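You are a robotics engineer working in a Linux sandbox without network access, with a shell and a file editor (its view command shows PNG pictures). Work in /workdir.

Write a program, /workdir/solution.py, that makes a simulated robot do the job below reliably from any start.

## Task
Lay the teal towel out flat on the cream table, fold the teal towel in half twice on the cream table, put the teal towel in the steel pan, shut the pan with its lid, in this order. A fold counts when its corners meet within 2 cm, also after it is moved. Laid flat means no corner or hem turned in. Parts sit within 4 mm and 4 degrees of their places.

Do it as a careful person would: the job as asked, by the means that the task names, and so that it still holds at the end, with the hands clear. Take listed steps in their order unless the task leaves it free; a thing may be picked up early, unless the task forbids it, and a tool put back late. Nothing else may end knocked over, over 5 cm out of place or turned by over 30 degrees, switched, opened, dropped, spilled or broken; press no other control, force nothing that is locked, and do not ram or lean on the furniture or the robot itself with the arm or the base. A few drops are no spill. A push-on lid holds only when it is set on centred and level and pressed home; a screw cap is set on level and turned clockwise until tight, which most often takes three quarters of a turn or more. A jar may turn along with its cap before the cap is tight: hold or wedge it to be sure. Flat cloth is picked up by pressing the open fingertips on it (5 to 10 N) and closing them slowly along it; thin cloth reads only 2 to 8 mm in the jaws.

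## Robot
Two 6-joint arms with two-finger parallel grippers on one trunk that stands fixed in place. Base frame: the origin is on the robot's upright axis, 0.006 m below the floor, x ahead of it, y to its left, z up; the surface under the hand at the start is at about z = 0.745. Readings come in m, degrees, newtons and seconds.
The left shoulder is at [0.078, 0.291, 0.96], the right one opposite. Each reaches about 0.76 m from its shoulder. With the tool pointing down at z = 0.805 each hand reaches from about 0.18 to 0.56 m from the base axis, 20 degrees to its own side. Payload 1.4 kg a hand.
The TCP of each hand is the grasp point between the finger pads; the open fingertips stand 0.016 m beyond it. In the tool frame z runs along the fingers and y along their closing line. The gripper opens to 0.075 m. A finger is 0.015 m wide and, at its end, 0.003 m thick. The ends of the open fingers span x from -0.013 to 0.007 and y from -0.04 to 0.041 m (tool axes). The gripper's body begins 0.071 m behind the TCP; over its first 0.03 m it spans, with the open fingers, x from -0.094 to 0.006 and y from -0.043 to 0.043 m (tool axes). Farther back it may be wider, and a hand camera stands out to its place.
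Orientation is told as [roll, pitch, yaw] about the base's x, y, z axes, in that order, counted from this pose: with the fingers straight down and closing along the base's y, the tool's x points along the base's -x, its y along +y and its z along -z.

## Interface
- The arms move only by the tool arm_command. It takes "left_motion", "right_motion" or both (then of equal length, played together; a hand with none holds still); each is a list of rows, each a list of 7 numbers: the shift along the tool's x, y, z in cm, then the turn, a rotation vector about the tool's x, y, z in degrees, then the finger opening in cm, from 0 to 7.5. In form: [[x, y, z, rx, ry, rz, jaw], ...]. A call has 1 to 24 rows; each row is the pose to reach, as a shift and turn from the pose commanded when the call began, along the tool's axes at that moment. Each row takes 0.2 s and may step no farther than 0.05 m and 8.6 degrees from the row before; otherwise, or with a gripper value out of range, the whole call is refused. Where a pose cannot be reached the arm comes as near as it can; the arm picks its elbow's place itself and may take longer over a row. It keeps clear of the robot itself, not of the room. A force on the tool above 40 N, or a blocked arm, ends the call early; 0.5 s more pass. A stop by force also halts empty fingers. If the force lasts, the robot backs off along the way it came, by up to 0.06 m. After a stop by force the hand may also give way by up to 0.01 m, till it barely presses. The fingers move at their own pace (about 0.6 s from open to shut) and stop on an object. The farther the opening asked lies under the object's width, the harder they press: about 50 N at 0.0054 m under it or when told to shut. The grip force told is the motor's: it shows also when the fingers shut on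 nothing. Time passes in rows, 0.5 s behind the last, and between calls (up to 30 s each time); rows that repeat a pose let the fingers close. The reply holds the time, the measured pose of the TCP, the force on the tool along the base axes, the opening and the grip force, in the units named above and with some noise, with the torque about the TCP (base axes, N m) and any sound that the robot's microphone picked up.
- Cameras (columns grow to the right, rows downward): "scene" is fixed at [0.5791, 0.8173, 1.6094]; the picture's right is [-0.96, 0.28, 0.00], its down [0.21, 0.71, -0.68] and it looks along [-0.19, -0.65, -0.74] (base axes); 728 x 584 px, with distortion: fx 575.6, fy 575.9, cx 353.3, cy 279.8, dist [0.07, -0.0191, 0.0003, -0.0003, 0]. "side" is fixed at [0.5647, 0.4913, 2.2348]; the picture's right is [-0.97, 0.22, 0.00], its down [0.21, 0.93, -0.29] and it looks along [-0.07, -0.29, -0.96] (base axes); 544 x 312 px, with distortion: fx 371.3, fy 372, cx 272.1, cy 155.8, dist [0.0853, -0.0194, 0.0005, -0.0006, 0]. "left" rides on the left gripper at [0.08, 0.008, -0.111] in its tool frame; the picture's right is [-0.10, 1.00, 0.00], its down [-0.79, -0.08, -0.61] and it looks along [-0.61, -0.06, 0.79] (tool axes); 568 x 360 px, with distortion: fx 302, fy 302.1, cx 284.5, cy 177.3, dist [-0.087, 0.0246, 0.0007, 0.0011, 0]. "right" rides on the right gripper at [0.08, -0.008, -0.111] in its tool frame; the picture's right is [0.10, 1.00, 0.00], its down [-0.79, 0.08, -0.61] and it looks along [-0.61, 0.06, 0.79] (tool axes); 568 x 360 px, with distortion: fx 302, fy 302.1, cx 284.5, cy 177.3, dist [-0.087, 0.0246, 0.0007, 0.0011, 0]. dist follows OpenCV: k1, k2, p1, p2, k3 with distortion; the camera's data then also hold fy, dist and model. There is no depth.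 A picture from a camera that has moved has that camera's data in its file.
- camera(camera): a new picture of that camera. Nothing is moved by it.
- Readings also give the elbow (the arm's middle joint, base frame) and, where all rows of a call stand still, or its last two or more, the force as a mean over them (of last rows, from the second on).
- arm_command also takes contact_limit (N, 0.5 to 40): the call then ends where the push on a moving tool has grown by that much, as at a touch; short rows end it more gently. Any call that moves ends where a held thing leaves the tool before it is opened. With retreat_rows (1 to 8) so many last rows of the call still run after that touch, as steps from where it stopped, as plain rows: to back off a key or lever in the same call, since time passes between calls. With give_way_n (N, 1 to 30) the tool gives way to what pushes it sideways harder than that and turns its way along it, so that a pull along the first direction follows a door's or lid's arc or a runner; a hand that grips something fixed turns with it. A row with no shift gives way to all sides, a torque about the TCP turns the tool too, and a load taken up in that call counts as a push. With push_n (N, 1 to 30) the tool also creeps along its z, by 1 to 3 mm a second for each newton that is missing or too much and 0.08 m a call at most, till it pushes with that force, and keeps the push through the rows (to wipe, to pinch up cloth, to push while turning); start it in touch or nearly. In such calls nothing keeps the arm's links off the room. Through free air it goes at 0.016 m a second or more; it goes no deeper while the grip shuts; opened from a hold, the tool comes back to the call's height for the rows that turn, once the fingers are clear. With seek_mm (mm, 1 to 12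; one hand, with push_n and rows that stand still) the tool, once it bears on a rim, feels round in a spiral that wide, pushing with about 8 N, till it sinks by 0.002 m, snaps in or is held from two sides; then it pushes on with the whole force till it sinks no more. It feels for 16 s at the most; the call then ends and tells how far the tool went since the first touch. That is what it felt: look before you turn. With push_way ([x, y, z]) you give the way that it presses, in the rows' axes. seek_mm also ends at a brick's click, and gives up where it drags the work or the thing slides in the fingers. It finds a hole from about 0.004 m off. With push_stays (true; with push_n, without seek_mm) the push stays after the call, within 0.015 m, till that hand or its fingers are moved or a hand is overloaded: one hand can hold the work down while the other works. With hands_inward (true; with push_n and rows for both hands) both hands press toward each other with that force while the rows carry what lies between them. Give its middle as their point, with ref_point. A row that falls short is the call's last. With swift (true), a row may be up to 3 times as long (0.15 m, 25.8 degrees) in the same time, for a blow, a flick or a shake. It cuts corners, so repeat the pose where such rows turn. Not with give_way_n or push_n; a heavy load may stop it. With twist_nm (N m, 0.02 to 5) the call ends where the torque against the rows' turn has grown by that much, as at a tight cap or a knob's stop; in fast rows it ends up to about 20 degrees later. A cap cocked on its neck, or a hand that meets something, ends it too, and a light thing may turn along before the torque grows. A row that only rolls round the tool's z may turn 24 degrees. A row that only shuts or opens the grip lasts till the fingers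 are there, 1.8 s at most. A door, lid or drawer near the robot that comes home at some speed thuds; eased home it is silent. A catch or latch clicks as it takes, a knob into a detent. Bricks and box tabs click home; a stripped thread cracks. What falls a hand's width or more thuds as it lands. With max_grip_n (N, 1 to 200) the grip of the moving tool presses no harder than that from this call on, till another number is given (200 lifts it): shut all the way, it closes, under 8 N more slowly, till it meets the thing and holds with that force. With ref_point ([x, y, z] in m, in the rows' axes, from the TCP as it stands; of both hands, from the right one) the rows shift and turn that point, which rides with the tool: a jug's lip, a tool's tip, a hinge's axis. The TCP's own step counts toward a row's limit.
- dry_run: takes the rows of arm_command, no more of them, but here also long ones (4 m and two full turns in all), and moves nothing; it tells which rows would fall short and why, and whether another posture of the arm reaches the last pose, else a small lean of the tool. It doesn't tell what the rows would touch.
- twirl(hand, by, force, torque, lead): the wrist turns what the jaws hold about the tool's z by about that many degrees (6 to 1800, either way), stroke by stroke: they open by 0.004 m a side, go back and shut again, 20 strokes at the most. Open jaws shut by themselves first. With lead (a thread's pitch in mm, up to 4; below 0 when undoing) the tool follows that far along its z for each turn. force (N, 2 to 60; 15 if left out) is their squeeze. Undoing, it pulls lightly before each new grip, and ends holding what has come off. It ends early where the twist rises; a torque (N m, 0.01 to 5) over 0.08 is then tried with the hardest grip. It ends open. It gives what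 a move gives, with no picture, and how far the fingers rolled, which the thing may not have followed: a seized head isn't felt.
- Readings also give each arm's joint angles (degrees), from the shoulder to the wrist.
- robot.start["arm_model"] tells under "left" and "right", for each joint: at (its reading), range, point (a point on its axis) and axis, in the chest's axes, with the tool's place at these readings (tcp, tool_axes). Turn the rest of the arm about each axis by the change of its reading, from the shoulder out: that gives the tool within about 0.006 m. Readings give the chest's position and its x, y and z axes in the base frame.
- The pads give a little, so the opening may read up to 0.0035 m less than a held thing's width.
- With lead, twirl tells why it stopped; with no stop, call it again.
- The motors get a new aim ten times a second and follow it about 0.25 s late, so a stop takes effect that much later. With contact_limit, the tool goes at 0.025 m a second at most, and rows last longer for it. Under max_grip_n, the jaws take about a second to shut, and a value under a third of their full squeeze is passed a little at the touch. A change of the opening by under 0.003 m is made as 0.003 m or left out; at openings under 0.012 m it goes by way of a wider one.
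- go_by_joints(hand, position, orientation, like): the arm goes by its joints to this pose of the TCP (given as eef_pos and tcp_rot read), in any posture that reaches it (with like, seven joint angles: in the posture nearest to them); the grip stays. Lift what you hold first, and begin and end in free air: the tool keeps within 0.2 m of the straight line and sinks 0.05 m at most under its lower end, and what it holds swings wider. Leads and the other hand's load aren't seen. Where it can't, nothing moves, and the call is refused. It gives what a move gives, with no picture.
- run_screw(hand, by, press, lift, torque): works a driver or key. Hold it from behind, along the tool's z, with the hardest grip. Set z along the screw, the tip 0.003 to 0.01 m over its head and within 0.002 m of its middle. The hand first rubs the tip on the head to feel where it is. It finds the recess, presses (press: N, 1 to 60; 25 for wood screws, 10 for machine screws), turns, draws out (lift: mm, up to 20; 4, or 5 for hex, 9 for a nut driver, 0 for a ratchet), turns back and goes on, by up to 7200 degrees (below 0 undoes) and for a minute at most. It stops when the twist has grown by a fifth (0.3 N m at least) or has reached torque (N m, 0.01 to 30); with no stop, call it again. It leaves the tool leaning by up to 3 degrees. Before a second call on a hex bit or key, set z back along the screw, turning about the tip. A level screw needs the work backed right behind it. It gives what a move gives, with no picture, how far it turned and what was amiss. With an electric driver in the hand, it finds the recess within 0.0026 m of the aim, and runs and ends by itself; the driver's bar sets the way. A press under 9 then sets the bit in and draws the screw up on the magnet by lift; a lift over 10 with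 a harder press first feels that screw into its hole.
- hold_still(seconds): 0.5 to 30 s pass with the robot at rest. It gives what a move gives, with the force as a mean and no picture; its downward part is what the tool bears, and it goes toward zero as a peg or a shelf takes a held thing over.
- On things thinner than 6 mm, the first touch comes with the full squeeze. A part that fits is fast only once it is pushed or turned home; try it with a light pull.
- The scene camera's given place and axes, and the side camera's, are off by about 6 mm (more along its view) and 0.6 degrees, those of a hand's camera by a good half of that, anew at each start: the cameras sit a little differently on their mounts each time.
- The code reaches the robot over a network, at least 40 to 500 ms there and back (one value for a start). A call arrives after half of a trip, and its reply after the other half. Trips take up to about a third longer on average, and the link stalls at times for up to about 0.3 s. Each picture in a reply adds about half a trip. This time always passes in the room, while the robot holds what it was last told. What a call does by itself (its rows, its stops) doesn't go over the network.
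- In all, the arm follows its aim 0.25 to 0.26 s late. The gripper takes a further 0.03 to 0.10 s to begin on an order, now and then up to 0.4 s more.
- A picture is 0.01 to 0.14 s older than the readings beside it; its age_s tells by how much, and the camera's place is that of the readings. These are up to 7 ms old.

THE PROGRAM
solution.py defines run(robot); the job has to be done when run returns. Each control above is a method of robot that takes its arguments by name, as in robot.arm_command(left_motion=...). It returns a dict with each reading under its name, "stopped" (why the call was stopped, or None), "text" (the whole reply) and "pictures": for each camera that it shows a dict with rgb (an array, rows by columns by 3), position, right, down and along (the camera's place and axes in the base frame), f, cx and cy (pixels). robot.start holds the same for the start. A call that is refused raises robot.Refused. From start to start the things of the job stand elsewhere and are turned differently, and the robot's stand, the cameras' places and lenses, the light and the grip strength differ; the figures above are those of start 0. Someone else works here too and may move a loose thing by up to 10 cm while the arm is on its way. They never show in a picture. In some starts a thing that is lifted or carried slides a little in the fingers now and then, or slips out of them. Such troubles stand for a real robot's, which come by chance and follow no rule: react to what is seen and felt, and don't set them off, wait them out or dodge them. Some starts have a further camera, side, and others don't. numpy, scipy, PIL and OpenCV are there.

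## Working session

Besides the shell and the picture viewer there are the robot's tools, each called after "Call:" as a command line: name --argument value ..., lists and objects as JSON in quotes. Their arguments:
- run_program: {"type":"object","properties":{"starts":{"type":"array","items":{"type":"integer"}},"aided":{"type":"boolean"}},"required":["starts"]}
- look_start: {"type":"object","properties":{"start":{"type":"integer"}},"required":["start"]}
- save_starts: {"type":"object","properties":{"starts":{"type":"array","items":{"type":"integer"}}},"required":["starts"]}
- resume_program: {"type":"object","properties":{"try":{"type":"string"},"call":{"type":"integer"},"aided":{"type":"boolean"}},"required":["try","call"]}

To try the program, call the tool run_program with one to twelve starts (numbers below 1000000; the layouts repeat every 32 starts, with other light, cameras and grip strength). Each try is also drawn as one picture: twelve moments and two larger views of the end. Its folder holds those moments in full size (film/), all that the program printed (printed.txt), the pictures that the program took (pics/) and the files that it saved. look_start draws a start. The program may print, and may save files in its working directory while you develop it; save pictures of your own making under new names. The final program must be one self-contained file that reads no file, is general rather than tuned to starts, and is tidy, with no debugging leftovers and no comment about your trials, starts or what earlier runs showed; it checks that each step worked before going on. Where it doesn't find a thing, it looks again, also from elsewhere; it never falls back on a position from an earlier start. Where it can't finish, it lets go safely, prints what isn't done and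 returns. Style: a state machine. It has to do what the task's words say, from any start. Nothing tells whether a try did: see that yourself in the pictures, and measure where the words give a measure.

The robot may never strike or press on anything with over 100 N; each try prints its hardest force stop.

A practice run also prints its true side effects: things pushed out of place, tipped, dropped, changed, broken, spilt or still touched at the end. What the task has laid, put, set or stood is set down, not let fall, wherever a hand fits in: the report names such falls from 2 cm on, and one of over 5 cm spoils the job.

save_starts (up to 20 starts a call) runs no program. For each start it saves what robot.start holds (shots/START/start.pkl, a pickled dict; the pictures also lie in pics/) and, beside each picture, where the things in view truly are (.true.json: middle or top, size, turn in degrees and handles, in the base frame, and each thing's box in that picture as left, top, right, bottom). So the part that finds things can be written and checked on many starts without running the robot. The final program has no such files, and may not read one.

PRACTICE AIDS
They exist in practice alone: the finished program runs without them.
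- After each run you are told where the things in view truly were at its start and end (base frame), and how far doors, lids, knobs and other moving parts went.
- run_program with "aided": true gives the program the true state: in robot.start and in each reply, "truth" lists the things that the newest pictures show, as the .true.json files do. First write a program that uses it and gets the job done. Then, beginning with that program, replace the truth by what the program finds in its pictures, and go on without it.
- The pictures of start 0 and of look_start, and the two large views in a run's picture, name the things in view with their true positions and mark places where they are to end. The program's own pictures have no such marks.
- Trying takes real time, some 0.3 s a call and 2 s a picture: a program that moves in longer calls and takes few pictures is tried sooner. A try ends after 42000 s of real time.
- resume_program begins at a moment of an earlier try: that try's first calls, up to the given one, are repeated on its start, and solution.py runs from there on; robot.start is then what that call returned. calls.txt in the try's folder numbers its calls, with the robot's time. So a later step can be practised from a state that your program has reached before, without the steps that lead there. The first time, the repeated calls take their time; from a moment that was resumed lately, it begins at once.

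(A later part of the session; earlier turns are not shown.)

```bash
cd /workdir; wc -l src/*.py dev/*.py; cat src/00_head.py src/10_geometry.py src/20_camera.py
```

```text
    23 src/00_head.py
   198 src/10_geometry.py
   102 src/20_camera.py
   186 src/30_rigid.py
    62 src/32_table.py
   107 src/35_outline.py
    90 src/40_calibration.py
   204 src/50_body.py
   174 src/60_world.py
   205 src/70_cloth.py
   175 src/75_lid.py
   391 src/80_job.py
    42 dev/base0.py
    15 dev/brief.py
    11 dev/ed.py
    47 dev/err1.py
    18 dev/err2.py
    29 dev/exp_a.py
    38 dev/exp_b.py
    27 dev/exp_c.py
     5 dev/exp_cal.py
    19 dev/exp_d.py
    18 dev/exp_e.py
    19 dev/exp_f.py
    97 dev/exp_lib.py
    25 dev/exp_lib2.py
    33 dev/harness.py
    15 dev/ik0.py
    72 dev/job.py
    28 dev/kin.py
    50 dev/load.py
    17 dev/mont.py
    13 dev/overview.py
    19 dev/show.py
     1 dev/state.py
    19 dev/t1.py
    16 dev/t10.py
     6 dev/t11.py
    16 dev/t2.py
     9 dev/t3.py
     6 dev/t4.py
     5 dev/t5.py
    10 dev/t6.py
    16 dev/t7.py
    12 dev/t8.py
     9 dev/t9.py
     1 dev/var.py
  2700 total
"""Spread a towel, fold it twice, lay it in a pan and shut the pan with its lid.

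The job is a state machine (class Job, at the end). Every state looks before it acts, and the
state after it checks the result. Lengths are in metres, in the base frame; angles are in
radians unless a name or a comment says degrees.
"""
import itertools
from collections import Counter
from dataclasses import dataclass
from enum import Enum, auto
from functools import cached_property

import cv2
import numpy as np
from scipy import ndimage
from scipy.optimize import least_squares
from scipy.spatial.transform import Rotation

HANDS = ("left", "right")
OTHER = {"left": "right", "right": "left"}
SIDE = {"left": 1.0, "right": -1.0}
DEG = np.pi / 180
UP = np.array([0.0, 0.0, 1.0])


# ---------------------------------------------------------------- geometry

def unit(v):
    return v / np.maximum(np.linalg.norm(v, axis=-1, keepdims=True), 1e-9)


def length(v):
    return np.linalg.norm(v, axis=-1)


def heading(angle):
    return np.array([np.cos(angle), np.sin(angle)])


def bearing(v):
    return np.arctan2(v[..., 1], v[..., 0])


def leftward(v):
    return np.stack([-v[..., 1], v[..., 0]], axis=-1)


def wrap(angle, period=2 * np.pi):
    return (angle + period / 2) % period - period / 2


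def at_height(xy, z):
    xy = np.asarray(xy, float)[..., :2]
    return np.concatenate([xy, np.full(xy.shape[:-1] + (1,), z)], axis=-1)


def turn(vector):
    """Matrix of a rotation vector."""
    return cv2.Rodrigues(np.asarray(vector, float))[0]


def turn_vector(matrix):
    return Rotation.from_matrix(matrix).as_rotvec()


def rectangle(centre, angle, half):
    """Corners, anticlockwise."""
    u = heading(angle)
    signs = np.array([[1, 1], [-1, 1], [-1, -1], [1, -1]]) * half
    return np.asarray(centre)[:2] + signs @ np.array([u, leftward(u)])


def segment_distance(points, a, b):
    share = np.sum((points - a) * (b - a), -1) / np.maximum(np.sum((b - a) ** 2, -1), 1e-12)
    return length(points - a - np.clip(share, 0, 1)[..., None] * (b - a))


@dataclass
class Pose:
    """A place and, as columns, three axes."""
    p: np.ndarray
    axes: np.ndarray

    def to_base(self, points):
        return np.asarray(points) @ self.axes.T + self.p

    def from_base(self, points):
        return (np.asarray(points) - self.p) @ self.axes

    def __matmul__(self, other):
        return Pose(self.to_base(other.p), self.axes @ other.axes)

    def inverse(self):
        return Pose(-self.p @ self.axes, self.axes.T)

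    def shifted(self, by):
        return Pose(self.p + by, self.axes)

    def nudged(self, error):
        """Shifted by error[:3] and turned by error[3:], in its own axes."""
        return self @ Pose(error[:3], turn(error[3:]))

    def towards(self, other, share):
        return Pose(self.p + share * (other.p - self.p),
                    self.axes @ turn(share * turn_vector(self.axes.T @ other.axes)))

    @property
    def yaw(self):
        return bearing(self.axes[:, 0])


def level_pose(xy, z, yaw):
    return Pose(at_height(xy, z), turn(UP * yaw))


def refined(points, count=3):
    """A line through these points, in finer steps and without its first point."""
    return np.vstack([np.linspace(a, b, count + 1)[1:] for a, b in zip(points, points[1:])])


def border(centre, angle, half):
    """Points all round a rectangle."""
    return refined(rectangle(centre, angle, half)[[0, 1, 2, 3, 0]], 10)


def outside(place, half, points):
    """How far points lie outside a rectangle, seen from above; below zero if inside."""
    beyond = np.abs(place.from_base(at_height(points, place.p[2]))[..., :2]) - half
    return length(np.maximum(beyond, 0)) + np.minimum(beyond.max(axis=-1), 0)


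# ---------------------------------------------------------------- the robot's build

SHOULDER = {hand: np.array([0.06, 0.30 * SIDE[hand], 0.96]) for hand in HANDS}
SHOULDER_LINK, UPPER_ARM, WRIST_LINK = 0.02, 0.264, 0.074
FOREARM, FOREARM_BEND = np.hypot(0.245, 0.06), np.arctan2(0.06, 0.245)
WRIST_TO_TCP = np.array([0.044, 0.0, 0.1664])
FINGERTIP = 0.016
TIP = np.array([-0.003, 0.0, FINGERTIP])
JAW_OPEN = 0.075
TOOL_DOWN = np.diag([-1.0, 1.0, -1.0])
# A posture: swing of the arm, shoulder, elbow, wrist pitch, wrist sway, roll.
POSTURE_LOW = np.array([-140, -60, 33, -88, -80, -118]) * DEG
POSTURE_HIGH = np.array([140, 110, 168, 88, 80, 118]) * DEG
# Balls (x, y, z, radius) that fill the hand, in the tool's axes.
HAND_BALLS = np.array([
    [-0.006, 0, -0.005, 0.016], [-0.018, 0, -0.035, 0.028], [-0.025, 0, -0.075, 0.036],
    [-0.063, 0, -0.080, 0.036], [-0.044, 0.045, -0.078, 0.028], [-0.044, -0.045, -0.078, 0.028],
    [-0.044, 0, -0.120, 0.036], [-0.044, 0, -0.166, 0.042], [0.005, 0, -0.125, 0.016],
    [0.040, 0, -0.120, 0.016], [0.082, 0, -0.115, 0.026]])
FINGER = np.array([[0.009, -0.003, 0.018], [0.009, 0.006, 0.018], [-0.015, -0.003, 0.018], [-0.075, -0.003, -0.06],
                   [-0.004, -0.003, -0.072], [-0.004, 0.029, -0.072], [-0.004, 0.033, -0.055], [-0.075, 0.033, -0.06]])
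PALM = np.array([[-0.094, -0.062, -0.101], [0.0, 0.062, -0.063]])
DECK = np.array([[-0.08, -0.452, 0.80], [0.162, 0.452, 0.88]])
MAST = np.array([[-0.03, -0.03, 0.88], [0.03, 0.03, 1.45]])


def forward(hand, posture):
    """Pose of the TCP and the places of the arm's joints."""
    swing, shoulder, elbow, wrist, sway, roll = posture
    out = np.array([np.cos(swing), np.sin(swing), 0.0])
    side = np.array([-out[1], out[0], 0.0])

    def dipped(angle):
        return np.cos(angle) * out - np.sin(angle) * UP

    fore = shoulder + elbow - np.pi / 2
    link, x = dipped(fore + wrist), dipped(fore + wrist + np.pi / 2)
    joints = np.cumsum([SHOULDER[hand] + SHOULDER_LINK * out, UPPER_ARM * dipped(shoulder - np.pi / 2),
                        FOREARM * dipped(fore - FOREARM_BEND), WRIST_LINK * link, -0.07 * x], axis=0)
    z = np.cos(sway) * link + np.sin(sway) * side
    y = np.cos(sway) * side - np.sin(sway) * link
    axes = np.array([np.cos(roll) * x + np.sin(roll) * y, np.cos(roll) * y - np.sin(roll) * x, z]).T
    return Pose(joints[3] + axes @ WRIST_TO_TCP, axes), joints


def posture_for(hand, pose):
    """The elbow-up posture for a pose; beyond reach, the stretched one."""
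    x, z = pose.axes[:, 0], pose.axes[:, 2]
    wrist = pose.p - pose.axes @ WRIST_TO_TCP - SHOULDER[hand]
    swing = np.arctan2(wrist[1], wrist[0])
    out = np.array([np.cos(swing), np.sin(swing), 0.0])
    side = np.array([-out[1], out[0], 0.0])
    pitch, sway = np.arctan2(-z[2], z @ out), np.arcsin(np.clip(z @ side, -1, 1))
    ahead = wrist @ out - SHOULDER_LINK - WRIST_LINK * np.cos(pitch)
    above = wrist[2] + WRIST_LINK * np.sin(pitch)
    span = np.hypot(ahead, above)
    rise = np.arctan2(above, ahead) + np.arccos(
        min(1.0, (UPPER_ARM ** 2 + span ** 2 - FOREARM ** 2) / (2 * UPPER_ARM * span)))
    fore = FOREARM_BEND - np.arctan2(above - UPPER_ARM * np.sin(rise), ahead - UPPER_ARM * np.cos(rise))
    link = np.cos(pitch) * out - np.sin(pitch) * UP
    roll = np.arctan2(x @ (np.cos(sway) * side - np.sin(sway) * link),
                      x @ (-np.sin(pitch) * out - np.cos(pitch) * UP))
    return np.array([swing, np.pi / 2 - rise, fore + rise, pitch - fore, sway, roll])


def slack(posture):
    """Angle left to the nearest end of a joint."""
    return min(np.min(posture - POSTURE_LOW), np.min(POSTURE_HIGH - posture))


def arm_balls(hand, posture):
    """Balls (x, y, z, radius) that fill the arm; those of the hand come first."""
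    pose, joints = forward(hand, posture)
    share = np.linspace(0, 1, 6)[:, None]
    centres = np.vstack([pose.to_base(HAND_BALLS[:, :3]), joints[0] + share * (joints[1] - joints[0]),
                         joints[1] + 0.055 * UP * (1 - share) + share * (joints[2] - joints[1]), joints[4]])
    return np.column_stack([centres, np.r_[HAND_BALLS[:, 3], np.full(13, 0.046)]])


def ball_gap(first, second):
    return np.min(length(first[:, None, :3] - second[None, :, :3]) - first[:, None, 3] - second[None, :, 3])


def box_gap(centres, radii, box):
    return np.min(length(centres - np.clip(centres, *box)) - radii)


def box_corners(box, count=2):
    """The corners of a box, or a finer grid in it."""
    return np.array(list(itertools.product(*np.linspace(*box, count).T)))


# ---------------------------------------------------------------- pictures

class Picture:
    """A picture with its lens and the pose of its camera (axes: right, down, along)."""

    def __init__(self, name, data):
        self.name = name
        self.rgb = np.asarray(data["rgb"], np.uint8)
        self.focal = np.array([data["f"], data.get("fy", data["f"])], float)
        self.middle = np.array([data["cx"], data["cy"]], float)
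        self.dist = np.asarray(data.get("dist", np.zeros(5)), float)
        axes = np.column_stack([data["right"], data["down"], data["along"]])
        self.told = Pose(np.asarray(data["position"], float), turn(turn_vector(axes)))
        self.camera = self.told
        self.posture = None
        self.hidden = np.zeros(self.rgb.shape[:2], np.uint8)

    def project(self, points, camera=None):
        local = (camera or self.camera).from_base(points)
        x, y = np.moveaxis(local[..., :2] / np.maximum(local[..., 2:], 1e-3), -1, 0)
        k1, k2, p1, p2, k3 = self.dist
        r2 = np.minimum(x * x + y * y, 1.8)
        xy = np.clip(x * y, -1, 1)
        gain = 1 + r2 * (k1 + r2 * (k2 + r2 * k3))
        bent = np.stack([x * gain + 2 * p1 * xy + p2 * (r2 + 2 * np.minimum(x * x, 1.8)),
                         y * gain + 2 * p2 * xy + p1 * (r2 + 2 * np.minimum(y * y, 1.8))], axis=-1)
        return np.clip(bent * self.focal + self.middle, -2e4, 2e4)

    def rays(self, pixels):
        bent = (np.asarray(pixels, float).reshape(-1, 1, 2) - self.middle) / self.focal
        straight = cv2.undistortPoints(bent, np.eye(3), self.dist)[:, 0]
        return unit(at_height(straight, 1.0) @ self.camera.axes.T)

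    def on_level(self, pixels, z):
        rays = self.rays(pixels)
        return self.camera.p + rays * (z - self.camera.p[2]) / np.minimum(rays[:, 2:], -1e-3)

    def hide_balls(self, balls):
        for ball, pixel, local in zip(balls, self.project(balls[:, :3]), self.camera.from_base(balls[:, :3])):
            if local[2] > 0.45 * length(local):
                radius = self.focal[0] * ball[3] * length(local) / local[2] ** 2
                cv2.circle(self.hidden, pixel.round().astype(int).tolist(), int(radius), 1, -1)

    def hide_hull(self, points):
        local = self.camera.from_base(points)
        ahead = points[local[:, 2] > 0.4 * length(local)]
        if len(ahead) > 2:
            cv2.fillConvexPoly(self.hidden, cv2.convexHull(self.project(ahead).round().astype(np.int32)), 1)

    def hide_fingers(self, tool, jaw):
        """Mask the fingers and the body of a hand."""
        for side in (1, -1):
            self.hide_hull(tool.to_base((FINGER + [0, jaw / 2, 0]) * [1, side, 1]))
        self.hide_hull(tool.to_base(box_corners(PALM)))

    @cached_property
    def smooth(self):
        return cv2.GaussianBlur(self.rgb.astype(np.float32), (0, 0), 0.7)

    @cached_property
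    def tealness(self):
        """How much more green and blue than red each pixel is, beyond the bright table's share."""
        red, green, blue = np.moveaxis(self.smooth + 6, 2, 0)
        ratio = np.log((green + blue) / 2 / red)
        bright = red >= 0.75 * np.percentile(red[::4, ::4], 96)
        return ratio - np.percentile(ratio[bright], 30)

    @cached_property
    def towel(self):
        """Mask of the teal pixels."""
        _, green, blue = np.moveaxis(self.smooth + 6, 2, 0)
        sure = ((self.tealness > 0.5) & (np.abs(np.log(green / blue)) < 0.32)).astype(np.uint8)
        sure = cv2.morphologyEx(sure, cv2.MORPH_OPEN, disc(1))
        grown = ndimage.binary_dilation(sure, iterations=5, mask=self.tealness > 0.29).astype(np.uint8)
        return cv2.morphologyEx(grown, cv2.MORPH_CLOSE, disc(2))

    @cached_property
    def grey(self):
        return np.log(self.smooth.mean(axis=2) + 8)

    @cached_property
    def clear_grey(self):
        """Log brightness; not a number on the robot and on the towel."""
        return np.where(cv2.dilate(self.hidden | self.towel, disc(3)) > 0, np.float32(np.nan), self.grey)

    @cached_property
    def dark_lines(self):
        lines = cv2.morphologyEx(self.grey, cv2.MORPH_BLACKHAT, disc(9 if self.name in HANDS else 4))
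        return np.where(np.isnan(self.clear_grey), np.float32(np.nan), lines)


def disc(radius):
    return cv2.getStructuringElement(cv2.MORPH_ELLIPSE, (2 * radius + 1,) * 2)


def sample(image, pixels, outside=0.0):
    pixels = np.asarray(pixels, np.float32)
    values = cv2.remap(np.asarray(image, np.float32), pixels.reshape(-1, pixels.shape[-2], 2), None,
                       cv2.INTER_LINEAR, borderValue=(outside,) * 3)
    return values.reshape(pixels.shape[:-1] + image.shape[2:])
```

```bash
cd /workdir; cat src/80_job.py
```

```text
# ---------------------------------------------------------------- the job

class State(Enum):
    CALIBRATE = auto()
    CLEAR_SITE = auto()
    INSPECT = auto()
    GRAB = auto()
    TAKE_TAIL = auto()
    HAND_OVER = auto()
    STRETCH = auto()
    TAKE_FLAP = auto()
    TAKE_HEM = auto()
    LAY_OUT = auto()
    SMOOTH = auto()
    FOLD_ONCE = auto()
    FOLD_AGAIN = auto()
    STOW = auto()
    CHECK_PAN = auto()
    FETCH_LID = auto()
    SHUT_PAN = auto()
    CHECK_LID = auto()
    RECOVER = auto()
    DONE = auto()


class Job:
    """The state machine. Each state is the method of its name, which gives the next state."""

    MOST_VISITS = 30

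    def __init__(self, robot):
        self.body = Body(robot)
        self.scene = Scene(self.body)
        self.hands = Hands(self.body, self.scene)
        self.lid = Lid(self.body, self.scene, self.hands)
        self.state = State.CALIBRATE
        self.visits = Counter()
        self.site = None          # where the towel is worked on
        self.shape = None         # the towel as it was last inspected
        self.folds = 0            # how many folds it should have
        self.holder = None        # the hand that has held it longer
        self.hang = 0.0           # how far it hung from that hand
        self.tails = 0            # how many lowest corners were taken since it was picked up
        self.hem = 1              # which of its long sides is held: 1 the far one, -1 the near one
        self.smoothed = self.stowed = False

    def run(self):
        while self.state is not State.DONE and self.visits[self.state] < self.MOST_VISITS:
            self.visits[self.state] += 1
            try:
                self.state = getattr(self, self.state.name.lower())()
            except StepFailed as failure:
                print(f"{self.state.name}: {failure}")
                self.state = State.RECOVER

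    # ---- helpers

    def both(self, *steps):
        """Ways for both hands from steps of (x on the site, height, span between the hands)."""
        return {hand: self.site.to_base([[x, SIDE[hand] * span / 2, height] for x, height, span in steps]) for hand in HANDS}

    def pointing(self, degrees):
        """Yaws that make held corners point outward, by that angle from straight ahead."""
        return {hand: self.site.yaw + SIDE[hand] * degrees * DEG + self.hands.corner_yaw[hand] for hand in HANDS}

    def outline(self, pictures, height, whole=False):
        return Outline(pictures, self.scene.table_z + height, self.site.p, 0.65, whole)

    def hanging_length(self, hand):
        """How far the towel hangs down from a hand."""
        tip, lengths, weights = self.body.tip(hand), [], []
        for name in ("scene", OTHER[hand]):
            picture = self.body.look(name)
            pixels = np.vstack([np.argwhere(picture.towel)[:, ::-1], [0, 0]])
            rays, eye = picture.rays(pixels), picture.camera.p
            offsets = eye - tip + rays * (rays[:, :2] @ (tip - eye)[:2] / np.sum(rays[:, :2] ** 2, axis=1))[:, None]
            drops = np.where((length(offsets[:, :2]) < 0.1) & (offsets[:, 2] > -0.6), -offsets[:, 2], 0)
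            if np.sum(drops > 0) > 200:
                lowest = np.argsort(drops)[-10]
                lengths.append(drops[lowest])
                weights.append(1.02 - sample(cv2.dilate(picture.hidden, disc(4)), pixels[[lowest]])[0])
        dbg("hang", np.array(lengths), np.array(weights), tip - true_corners()[true_corners()[:, 2].argmin()])
        if not lengths:
            raise StepFailed("the towel doesn't hang from the hand")
        return np.clip(np.average(lengths, weights=weights), 0.25, 0.51)

    # ---- states: getting ready

    def calibrate(self):
        self.scene.calibrate()
        return State.CLEAR_SITE

    def clear_site(self):
        """Choose where to work, and move the lid aside if it is in the way."""
        scene = self.scene
        picture = scene.overview((scene.places["lid"].p + scene.places["pan"].p) / 2)
        self.site = choose_site(scene.table, scene.places["pan"])
        move = self.lid.plan_parking(self.site, self.outline([picture], 0.025, whole=True))
        if move is None:
            return State.INSPECT
        self.lid.shift(move)
        return State.CLEAR_SITE

    def inspect(self):
        """See how the towel lies, and decide from that what comes next."""
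        scene, site = self.scene, self.site
        pictures = [scene.overview(site.p)]
        pictures += [scene.view(hand, site.to_base([-0.03, SIDE[hand] * 0.14, 0]), 0.4) for hand in HANDS]
        self.shape = shape = Shape(scene.survey(pictures, CLOTH / 2 * 2 ** self.folds, site.p), site.yaw)
        dbg_shape(shape)
        self.folds = next((folds for folds in range(self.folds, 0, -1) if shape.is_neat(folds)), 0)
        if self.folds:
            return State.FOLD_AGAIN if self.folds == 1 else State.STOW
        if length(choose_site(scene.table, scene.places["pan"]).p - site.p) > 0.025:
            return State.CLEAR_SITE
        if abs(shape.yaw - site.yaw) < 20 * DEG:
            if not self.smoothed and shape.outline.area > 0.112 and min(shape.widths) < 0.288:
                return State.SMOOTH
            if shape.is_neat(0):
                return State.FOLD_ONCE
        return State.TAKE_HEM if abs(shape.yaw - site.yaw) < 45 * DEG and shape.open_hem() else State.GRAB

    # ---- states: spreading the towel

    def grab(self):
        """Pinch the heap where it sticks out and a hand gets at it easily."""
        outline = self.shape.outline
        tips = [outline.tip(heading(angle)) for angle in np.arange(0, 360, 30) * DEG]

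        def cost(option):
            hand, (tip, _) = option
            crowding = max(0.0, 0.06 - abs(outside(self.scene.places["pan"], OUTER_HALF, tip)))
            overhang = max(0.0, outside(self.scene.table, TABLE_HALF, tip) + 0.02)
            return (0.1 * outline.angle_at(tip) + abs(length(tip - SHOULDER[hand][:2]) - 0.36)
                    + 5 * (crowding + overhang + max(0.0, 0.26 - tip[0])))

        self.holder, (tip, out) = min(itertools.product(HANDS, tips), key=cost)
        self.body.travel({OTHER[self.holder]: rest_posture(OTHER[self.holder], 10 * DEG)})
        self.hands.pinch_tip(self.holder, tip, out)
        self.tails = 0
        return State.TAKE_TAIL

    def take_tail(self):
        """Let the towel hang, trail its lowest corner out on the table, and pinch that with the other hand."""
        body, site, hand, other = self.body, self.site, self.holder, OTHER[self.holder]
        side, shoulder = SIDE[hand], SHOULDER[hand][:2]
        homeward = np.clip(-side * site.p[1] - 0.03, 0, 0.12)
        start, end = site.to_base([[-0.04, side * (y + homeward), 0] for y in (-0.17, 0.2)])[:, :2]
        start = shoulder + (start - shoulder) * min(1.0, 0.6 / length(start - shoulder))
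        way, middle = unit(end - start), 0.65 * start + 0.35 * end
        self.hands.carry({hand: [body.tip(hand) + UP * 0.05] + [at_height(middle, site.p[2] + z) for z in (0.36, 0.57)]},
                         0.5, self.pointing(135))
        body.travel({other: rest_posture(other, SIDE[other] * bearing(middle - SHOULDER[other][:2]) + 10 * DEG)}, JAW_OPEN)
        body.wait(1.0)
        self.hang = self.hanging_length(hand)
        body.travel({other: rest_posture(other, 15 * DEG)})
        travel = np.linspace(0, length(end - start), 4)
        heights = np.sqrt(np.maximum((self.hang + np.array([0.04, -0.03, -0.035, -0.035])) ** 2 - travel ** 2, 0.12 ** 2))
        self.hands.carry({hand: np.column_stack([start + travel[:, None] * way, site.p[2] + heights])}, 0.6)
        outline = self.outline([self.scene.view(other, start + 0.08 * way, 0.33)], CLOTH, whole=True)
        self.hands.pinch_tip(other, *outline.tip(-way))
        self.tails += 1
        return State.STRETCH if self.hang > 0.45 or self.tails > 1 else State.HAND_OVER

    def hand_over(self):
        """Go on with the corner just taken, and give up the older grip."""
        old, new = self.holder, OTHER[self.holder]
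        side = SIDE[old]
        self.hands.carry({new: self.site.to_base([[-0.04, -side * 0.05, 0.36]]),
                          old: self.site.to_base([[-0.04, side * 0.15, 0.36 - 0.4 * self.hang]])}, yaws=self.pointing(135))
        self.hands.let_go({old: self.site.axes @ [0, side * 0.09, 0.03]})
        self.body.travel({old: rest_posture(old, 10 * DEG)}, JAW_OPEN)
        self.holder = new
        return State.TAKE_TAIL

    def stretch(self):
        """Pull the towel taut between the hands: the span tells whether they hold opposite corners."""
        self.hands.carry(self.both((-0.06, 0.28, 0.3), (-0.11, 0.3, 0.36)), yaws=self.pointing(110))
        span = self.hands.tighten(0.55)
        dbg("span", span)
        return State.TAKE_FLAP if span > 0.465 else State.HAND_OVER

    def take_flap(self):
        """Lay the towel down along its diagonal, and move one hand to the corner of the half that lies on top."""
        body, site = self.body, self.site
        span = length(body.tip("left") - body.tip("right"))
        self.hands.carry(self.both((-0.13, 0.25, span), (-0.03, 0.18, span), (0.14, 0.04, span)))
        pictures = [body.look(name) for name in HANDS + ("scene",)]
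        outline, ends = self.outline(pictures, CLOTH), {hand: body.tip(hand)[:2] for hand in HANDS}
        along = unit(ends["left"] - ends["right"])
        outs = {hand: unit(leftward(along) + SIDE[hand] * 0.25 * along) for hand in HANDS}
        tips = {hand: outline.corner(outs[hand], ends[hand] + 0.22 * leftward(along) - SIDE[hand] * 0.11 * along, 0.12)
                for hand in HANDS}

        def contrast(hand):
            way = unit(ends[OTHER[hand]] - SIDE[hand] * 0.03 * along - tips[hand])
            return sum(hem_contrast(p, site.p[2] + 1.5 * CLOTH, tips[hand] + 0.14 * way, tips[hand] + 0.24 * way) for p in pictures)

        hand = max(HANDS, key=contrast)
        dbg("contrast", np.array([contrast(h) for h in HANDS], float))
        self.hands.let_go({hand: site.axes @ [0, SIDE[hand] * 0.03, 0.1]})
        self.hands.pinch_tip(hand, tips[hand], outs[hand])
        self.hem = -1
        return State.LAY_OUT

    def take_hem(self):
        """Pinch both corners of a long side that lies open."""
        self.hem = self.shape.open_hem()
        for hand in HANDS:
            out = unit(self.hem * self.shape.across + SIDE[hand] * self.shape.along)
            self.hands.pinch_tip(hand, self.shape.corners[self.hem, SIDE[hand]], out)
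        return State.LAY_OUT

    def lay_out(self):
        """Let the towel hang from a long side, draw it out over the table, and smooth the held corners."""
        hands, hem = self.hands, self.hem
        hands.carry(self.both((0, 0.2, 0.31), (0.03 - 0.14 * hem, 0.34, 0.33)), 0.6, self.pointing(90 - 45 * hem))
        span = hands.tighten(0.47)
        dbg("span", span)
        self.body.look("scene")
        steps = ((-0.18, 0.29), (-0.08, 0.21), (0.05, 0.1), (0.15, 0.02))
        hands.carry(self.both(*[(0.035 + x * hem, height, span) for x, height in steps]), 0.5)
        hands.put_down({hand: (self.site.axes @ [hem * 0.03, SIDE[hand] * 0.025, 0])[:2] for hand in HANDS})
        self.smoothed = False
        return State.INSPECT

    def smooth(self):
        """Draw the corners of one long side outward, which takes the last ridges out."""
        shape = self.shape
        side = 1 if self.site.from_base(at_height(shape.centre, 0))[0] < 0.01 else -1
        self.hands.smooth({hand: shape.corners[side, SIDE[hand]] - 0.022 * (side * shape.across + SIDE[hand] * shape.along) for hand in HANDS},
                          {hand: 0.035 * side * shape.across + 0.012 * SIDE[hand] * shape.along for hand in HANDS})
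        self.smoothed = True
        return State.INSPECT

    # ---- states: folding

    def fold_once(self):
        """Lift the towel by the middles of its short sides, so that it hangs doubled, and draw it down on the table."""
        body, hands, corners = self.body, self.hands, self.shape.corners
        for hand in HANDS:
            hands.pinch_middle(hand, corners[-1, SIDE[hand]], corners[1, SIDE[hand]], 0.004)
        span = length(body.tip("left") - body.tip("right"))
        hands.carry(self.both((0.02, 0.12, span), (0.07, 0.2, span)), 0.5,
                    {hand: self.site.yaw - SIDE[hand] * np.pi / 2 for hand in HANDS})
        span = hands.tighten(0.46)
        steps = ((0.11, 0.14), (0.04, 0.115), (-0.03, 0.08), (-0.1, 0.04), (-0.15, 0.012))
        hands.carry(self.both(*[(x, height, span) for x, height in steps]), 0.4)
        hands.let_go({hand: self.site.axes @ [0, SIDE[hand] * 0.01, 0.1] for hand in HANDS})
        self.folds = 1
        return State.INSPECT

    def plan_second_fold(self, out):
        """The left hand's grip, and how far it has to drag the towel for both hands to work at its right end."""
        z, inward = self.scene.table_z, leftward(out)
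        left_end, right_end = (self.shape.corners[1, j] + inward * EndGrip.FROM_CORNER for j in (1, -1))
        for lean in np.array([0, 5, -5, 10, 15, 20, 25, 30]) * DEG:
            grip, next_grip = EndGrip("left", lean), EndGrip("right", lean)
            drags = [drag for drag in np.arange(0, 0.36, 0.01)
                     if self.hands.fits("left", tip_pose(at_height(right_end + out * drag, z + 0.02), grip.axes(bearing(out), -20)), 0.045)
                     and all(self.hands.fits("right", pose, JAW_OPEN) for pose in next_grip.closing(right_end + out * drag, -out, z))]
            if len(drags) > 2 and all(self.hands.fits("left", pose, JAW_OPEN) for pose in grip.closing(left_end, out, z)):
                return grip, np.mean(drags)
        raise StepFailed("the towel lies out of reach for the second fold")

    def fold_again(self):
        """Lay the left end of the doubled towel on its right end."""
        body, hands, corners = self.body, self.hands, self.shape.corners
        out = unit(corners[1, 1] - corners[1, -1])
        inward, angle = leftward(out), bearing(out)
        grip, drag = self.plan_second_fold(out)

        def right_corner(near):
            return self.outline([body.look("right")], 1.5 * CLOTH).corner(-out - inward, near, 0.1)

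        self.scene.view("right", corners[1, -1] + 0.03 * out, 0.3)
        corner, edge = hands.take_end(grip, corners[1, 1], out, 2)
        before = right_corner(corners[1, -1])
        start = body.tip("left")[:2]
        taut = (start + out * 0.04, 0.02, angle, grip.TILT)
        hands.carry_end(grip, [(start, 0.025, angle, grip.TILT), taut], 0.5)
        depth = (edge + right_corner(before) - before - body.tip("left")[:2]) @ out
        top = (corners[1, -1] + inward * grip.FROM_CORNER + out * (drag + 0.3), 0.21, angle, 0)
        hands.carry_end(grip, [taut, (0.7 * taut[0] + 0.3 * top[0], 0.11, angle, 15), top], 0.5)
        target = corners[1, -1] + out * drag
        target = self.outline([self.scene.view("right", target, 0.3)], 1.5 * CLOTH).corner(-out - inward, target, 0.12)
        dbg("fold2", grip, drag, "depth", depth, "aside", (start - corner) @ inward, "target", target, target - corners[1, -1] - out * drag, true_corners())
        body.travel({"right": rest_posture("right", 10 * DEG)})
        goal = target + inward * ((start - corner) @ inward) + out * np.clip(depth, 0.015, 0.05)
        hands.carry_end(grip, [top] + [(goal + out * way, height, angle, tilt) for way, height, tilt in
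                                       ((0.12, 0.14, -8), (0.04, 0.07, -16), (0.005, 0.035, -20), (0, 0.02, -20))], 0.4)
        body.move({"left": [(body.aimed_pose("left").shifted(at_height(-0.02 * out, 0)), 0.045), (None, 0.045)]}, 0.25)
        hands.carry_end(grip, [(goal - out * way, height, angle, tilt) for way, height, tilt in
                               ((0.02, 0.02, -20), (0.05, 0.024, -8), (0.05, 0.11, 0))], 0.3)
        self.folds = 2
        return State.INSPECT

    # ---- states: the pan

    def plan_stowing(self, out, pan):
        """The right hand's grip, and the last step of its way into the pan."""
        hands, z = self.hands, self.scene.table_z
        edge = self.shape.corners[1, -1] - leftward(out) * EndGrip.FROM_CORNER
        square = bearing(pan.p - SHOULDER["right"]) - np.pi / 2
        options = itertools.product(range(-20, 36, 5), (20, 15, 25, 10, 30, 0), (0.016, 0.026, 0.036), (0.07, 0.056),
                                    [square + wrap(pan.yaw + quarter - square) for quarter in (-np.pi / 2, np.pi / 2)])
        for lean, tilt, height, way, angle in sorted(options, key=lambda o: (
                abs(o[0]) + 0.7 * abs(o[1] - 20) + 1000 * o[2] - 200 * o[3] + abs(o[4] - square))):
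            grip = EndGrip("right", lean * DEG)
            spot = pan.p[:2] + way * heading(angle) + (TOWEL_HALF[0] / 2 - grip.FROM_CORNER) * leftward(heading(angle))
            if (hands.fits("right", tip_pose(at_height(spot, z + height), grip.axes(angle, tilt)), 0.04)
                    and all(hands.fits("right", pose, JAW_OPEN) for pose in grip.closing(edge, out, z))):
                return grip, (spot, height, angle, tilt)
        raise StepFailed("the hand finds no way from the towel into the pan")

    def stow(self):
        """Carry the folded towel by its open end, and lay it down along the pan."""
        body, hands, out = self.body, self.hands, -self.shape.along
        body.travel({"left": rest_posture("left", 30 * DEG)})
        pan = self.scene.find("pan")
        grip, (spot, height, angle, tilt) = self.plan_stowing(out, pan)
        dbg("stow", grip, spot, height, angle / DEG, tilt)
        hands.take_end(grip, self.shape.corners[1, -1], out, 4)
        dbg_end("up", bearing(out))
        start, first, way = body.tip("right")[:2], bearing(out), heading(angle)
        middle = spot - way * ((spot - pan.p[:2]) @ way)
        over = (middle - 0.05 * way, 0.28, angle, 0)
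        hands.carry_end(grip, [(start, 0.025, first, grip.TILT), (start - 0.01 * out, 0.12, first, 22),
                               (start, 0.27, first, 12), over], 0.5)
        if not self.scene.locate("pan", [body.look("scene")]) or length(self.scene.places["pan"].p - pan.p) > 0.015:
            dbg("pan moved?")
        dbg_end("hang", angle)
        hands.carry_end(grip, [over, (middle - 0.125 * way, 0.2, angle, 0), (middle - 0.065 * way, 0.15, angle, 0),
                               (spot - 0.055 * way, 0.08, angle, tilt / 2), (spot, height, angle, tilt)], 0.5)
        pose = body.aimed_pose("right")
        body.move({"right": [(pose.shifted(at_height(along * way, up)), 0.04) for along, up in
                             ((-0.008, 0.007), (-0.008, 0.007), (0.012, 0.01), (0.04, 0.06))]}, 0.25)
        hands.carry({"right": [body.tip("right") + UP * 0.08]})
        dbg_end("laid", angle)
        return State.CHECK_PAN

    def check_pan(self):
        self.scene.find("pan")
        self.stowed = True
        return State.FETCH_LID

    def fetch_lid(self):
        """Bring the lid to where one hand can take it to the pan with ease."""
        self.scene.find("lid")
        direct = self.lid.plan_to_pan()
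        if direct and (direct.cost < 0.8 or direct.hand == self.scene.nearer_hand(direct.goal.p)):
            return State.SHUT_PAN
        self.lid.shift(self.lid.plan_relay())
        return State.FETCH_LID

    def shut_pan(self):
        self.body.travel({"left": rest_posture("left", 30 * DEG)})
        self.scene.find("pan")
        move = self.lid.plan_to_pan()
        if move is None:
            return State.FETCH_LID
        self.lid.shut(move)
        return State.CHECK_LID

    def check_lid(self):
        seat = self.lid.seat()
        self.scene.view("right", seat.p, 0.42), self.scene.view("left", seat.p, 0.45)
        self.scene.clear_view(seat.p[None])
        self.body.look("scene")
        dbg_final()
        return State.DONE

    # ---- states: when something went wrong

    def recover(self):
        """Put down what is held, and take the hands up."""
        body, hands = self.body, self.hands
        holding = [hand for hand in HANDS if hands.holds(hand)]
        if holding:
            hands.carry({hand: [at_height(body.tip(hand), self.scene.table_z + 0.025)] for hand in holding}, 0.5)
        for hand in HANDS:
            hands.let_go({hand: UP * max(0.02, self.scene.table_z + 0.14 - body.tip(hand)[2])})
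        if self.scene.table is None:
            return State.CALIBRATE
        return State.CLEAR_SITE if self.folds == 0 else State.INSPECT


def run(robot):
    Job(robot).run()
```

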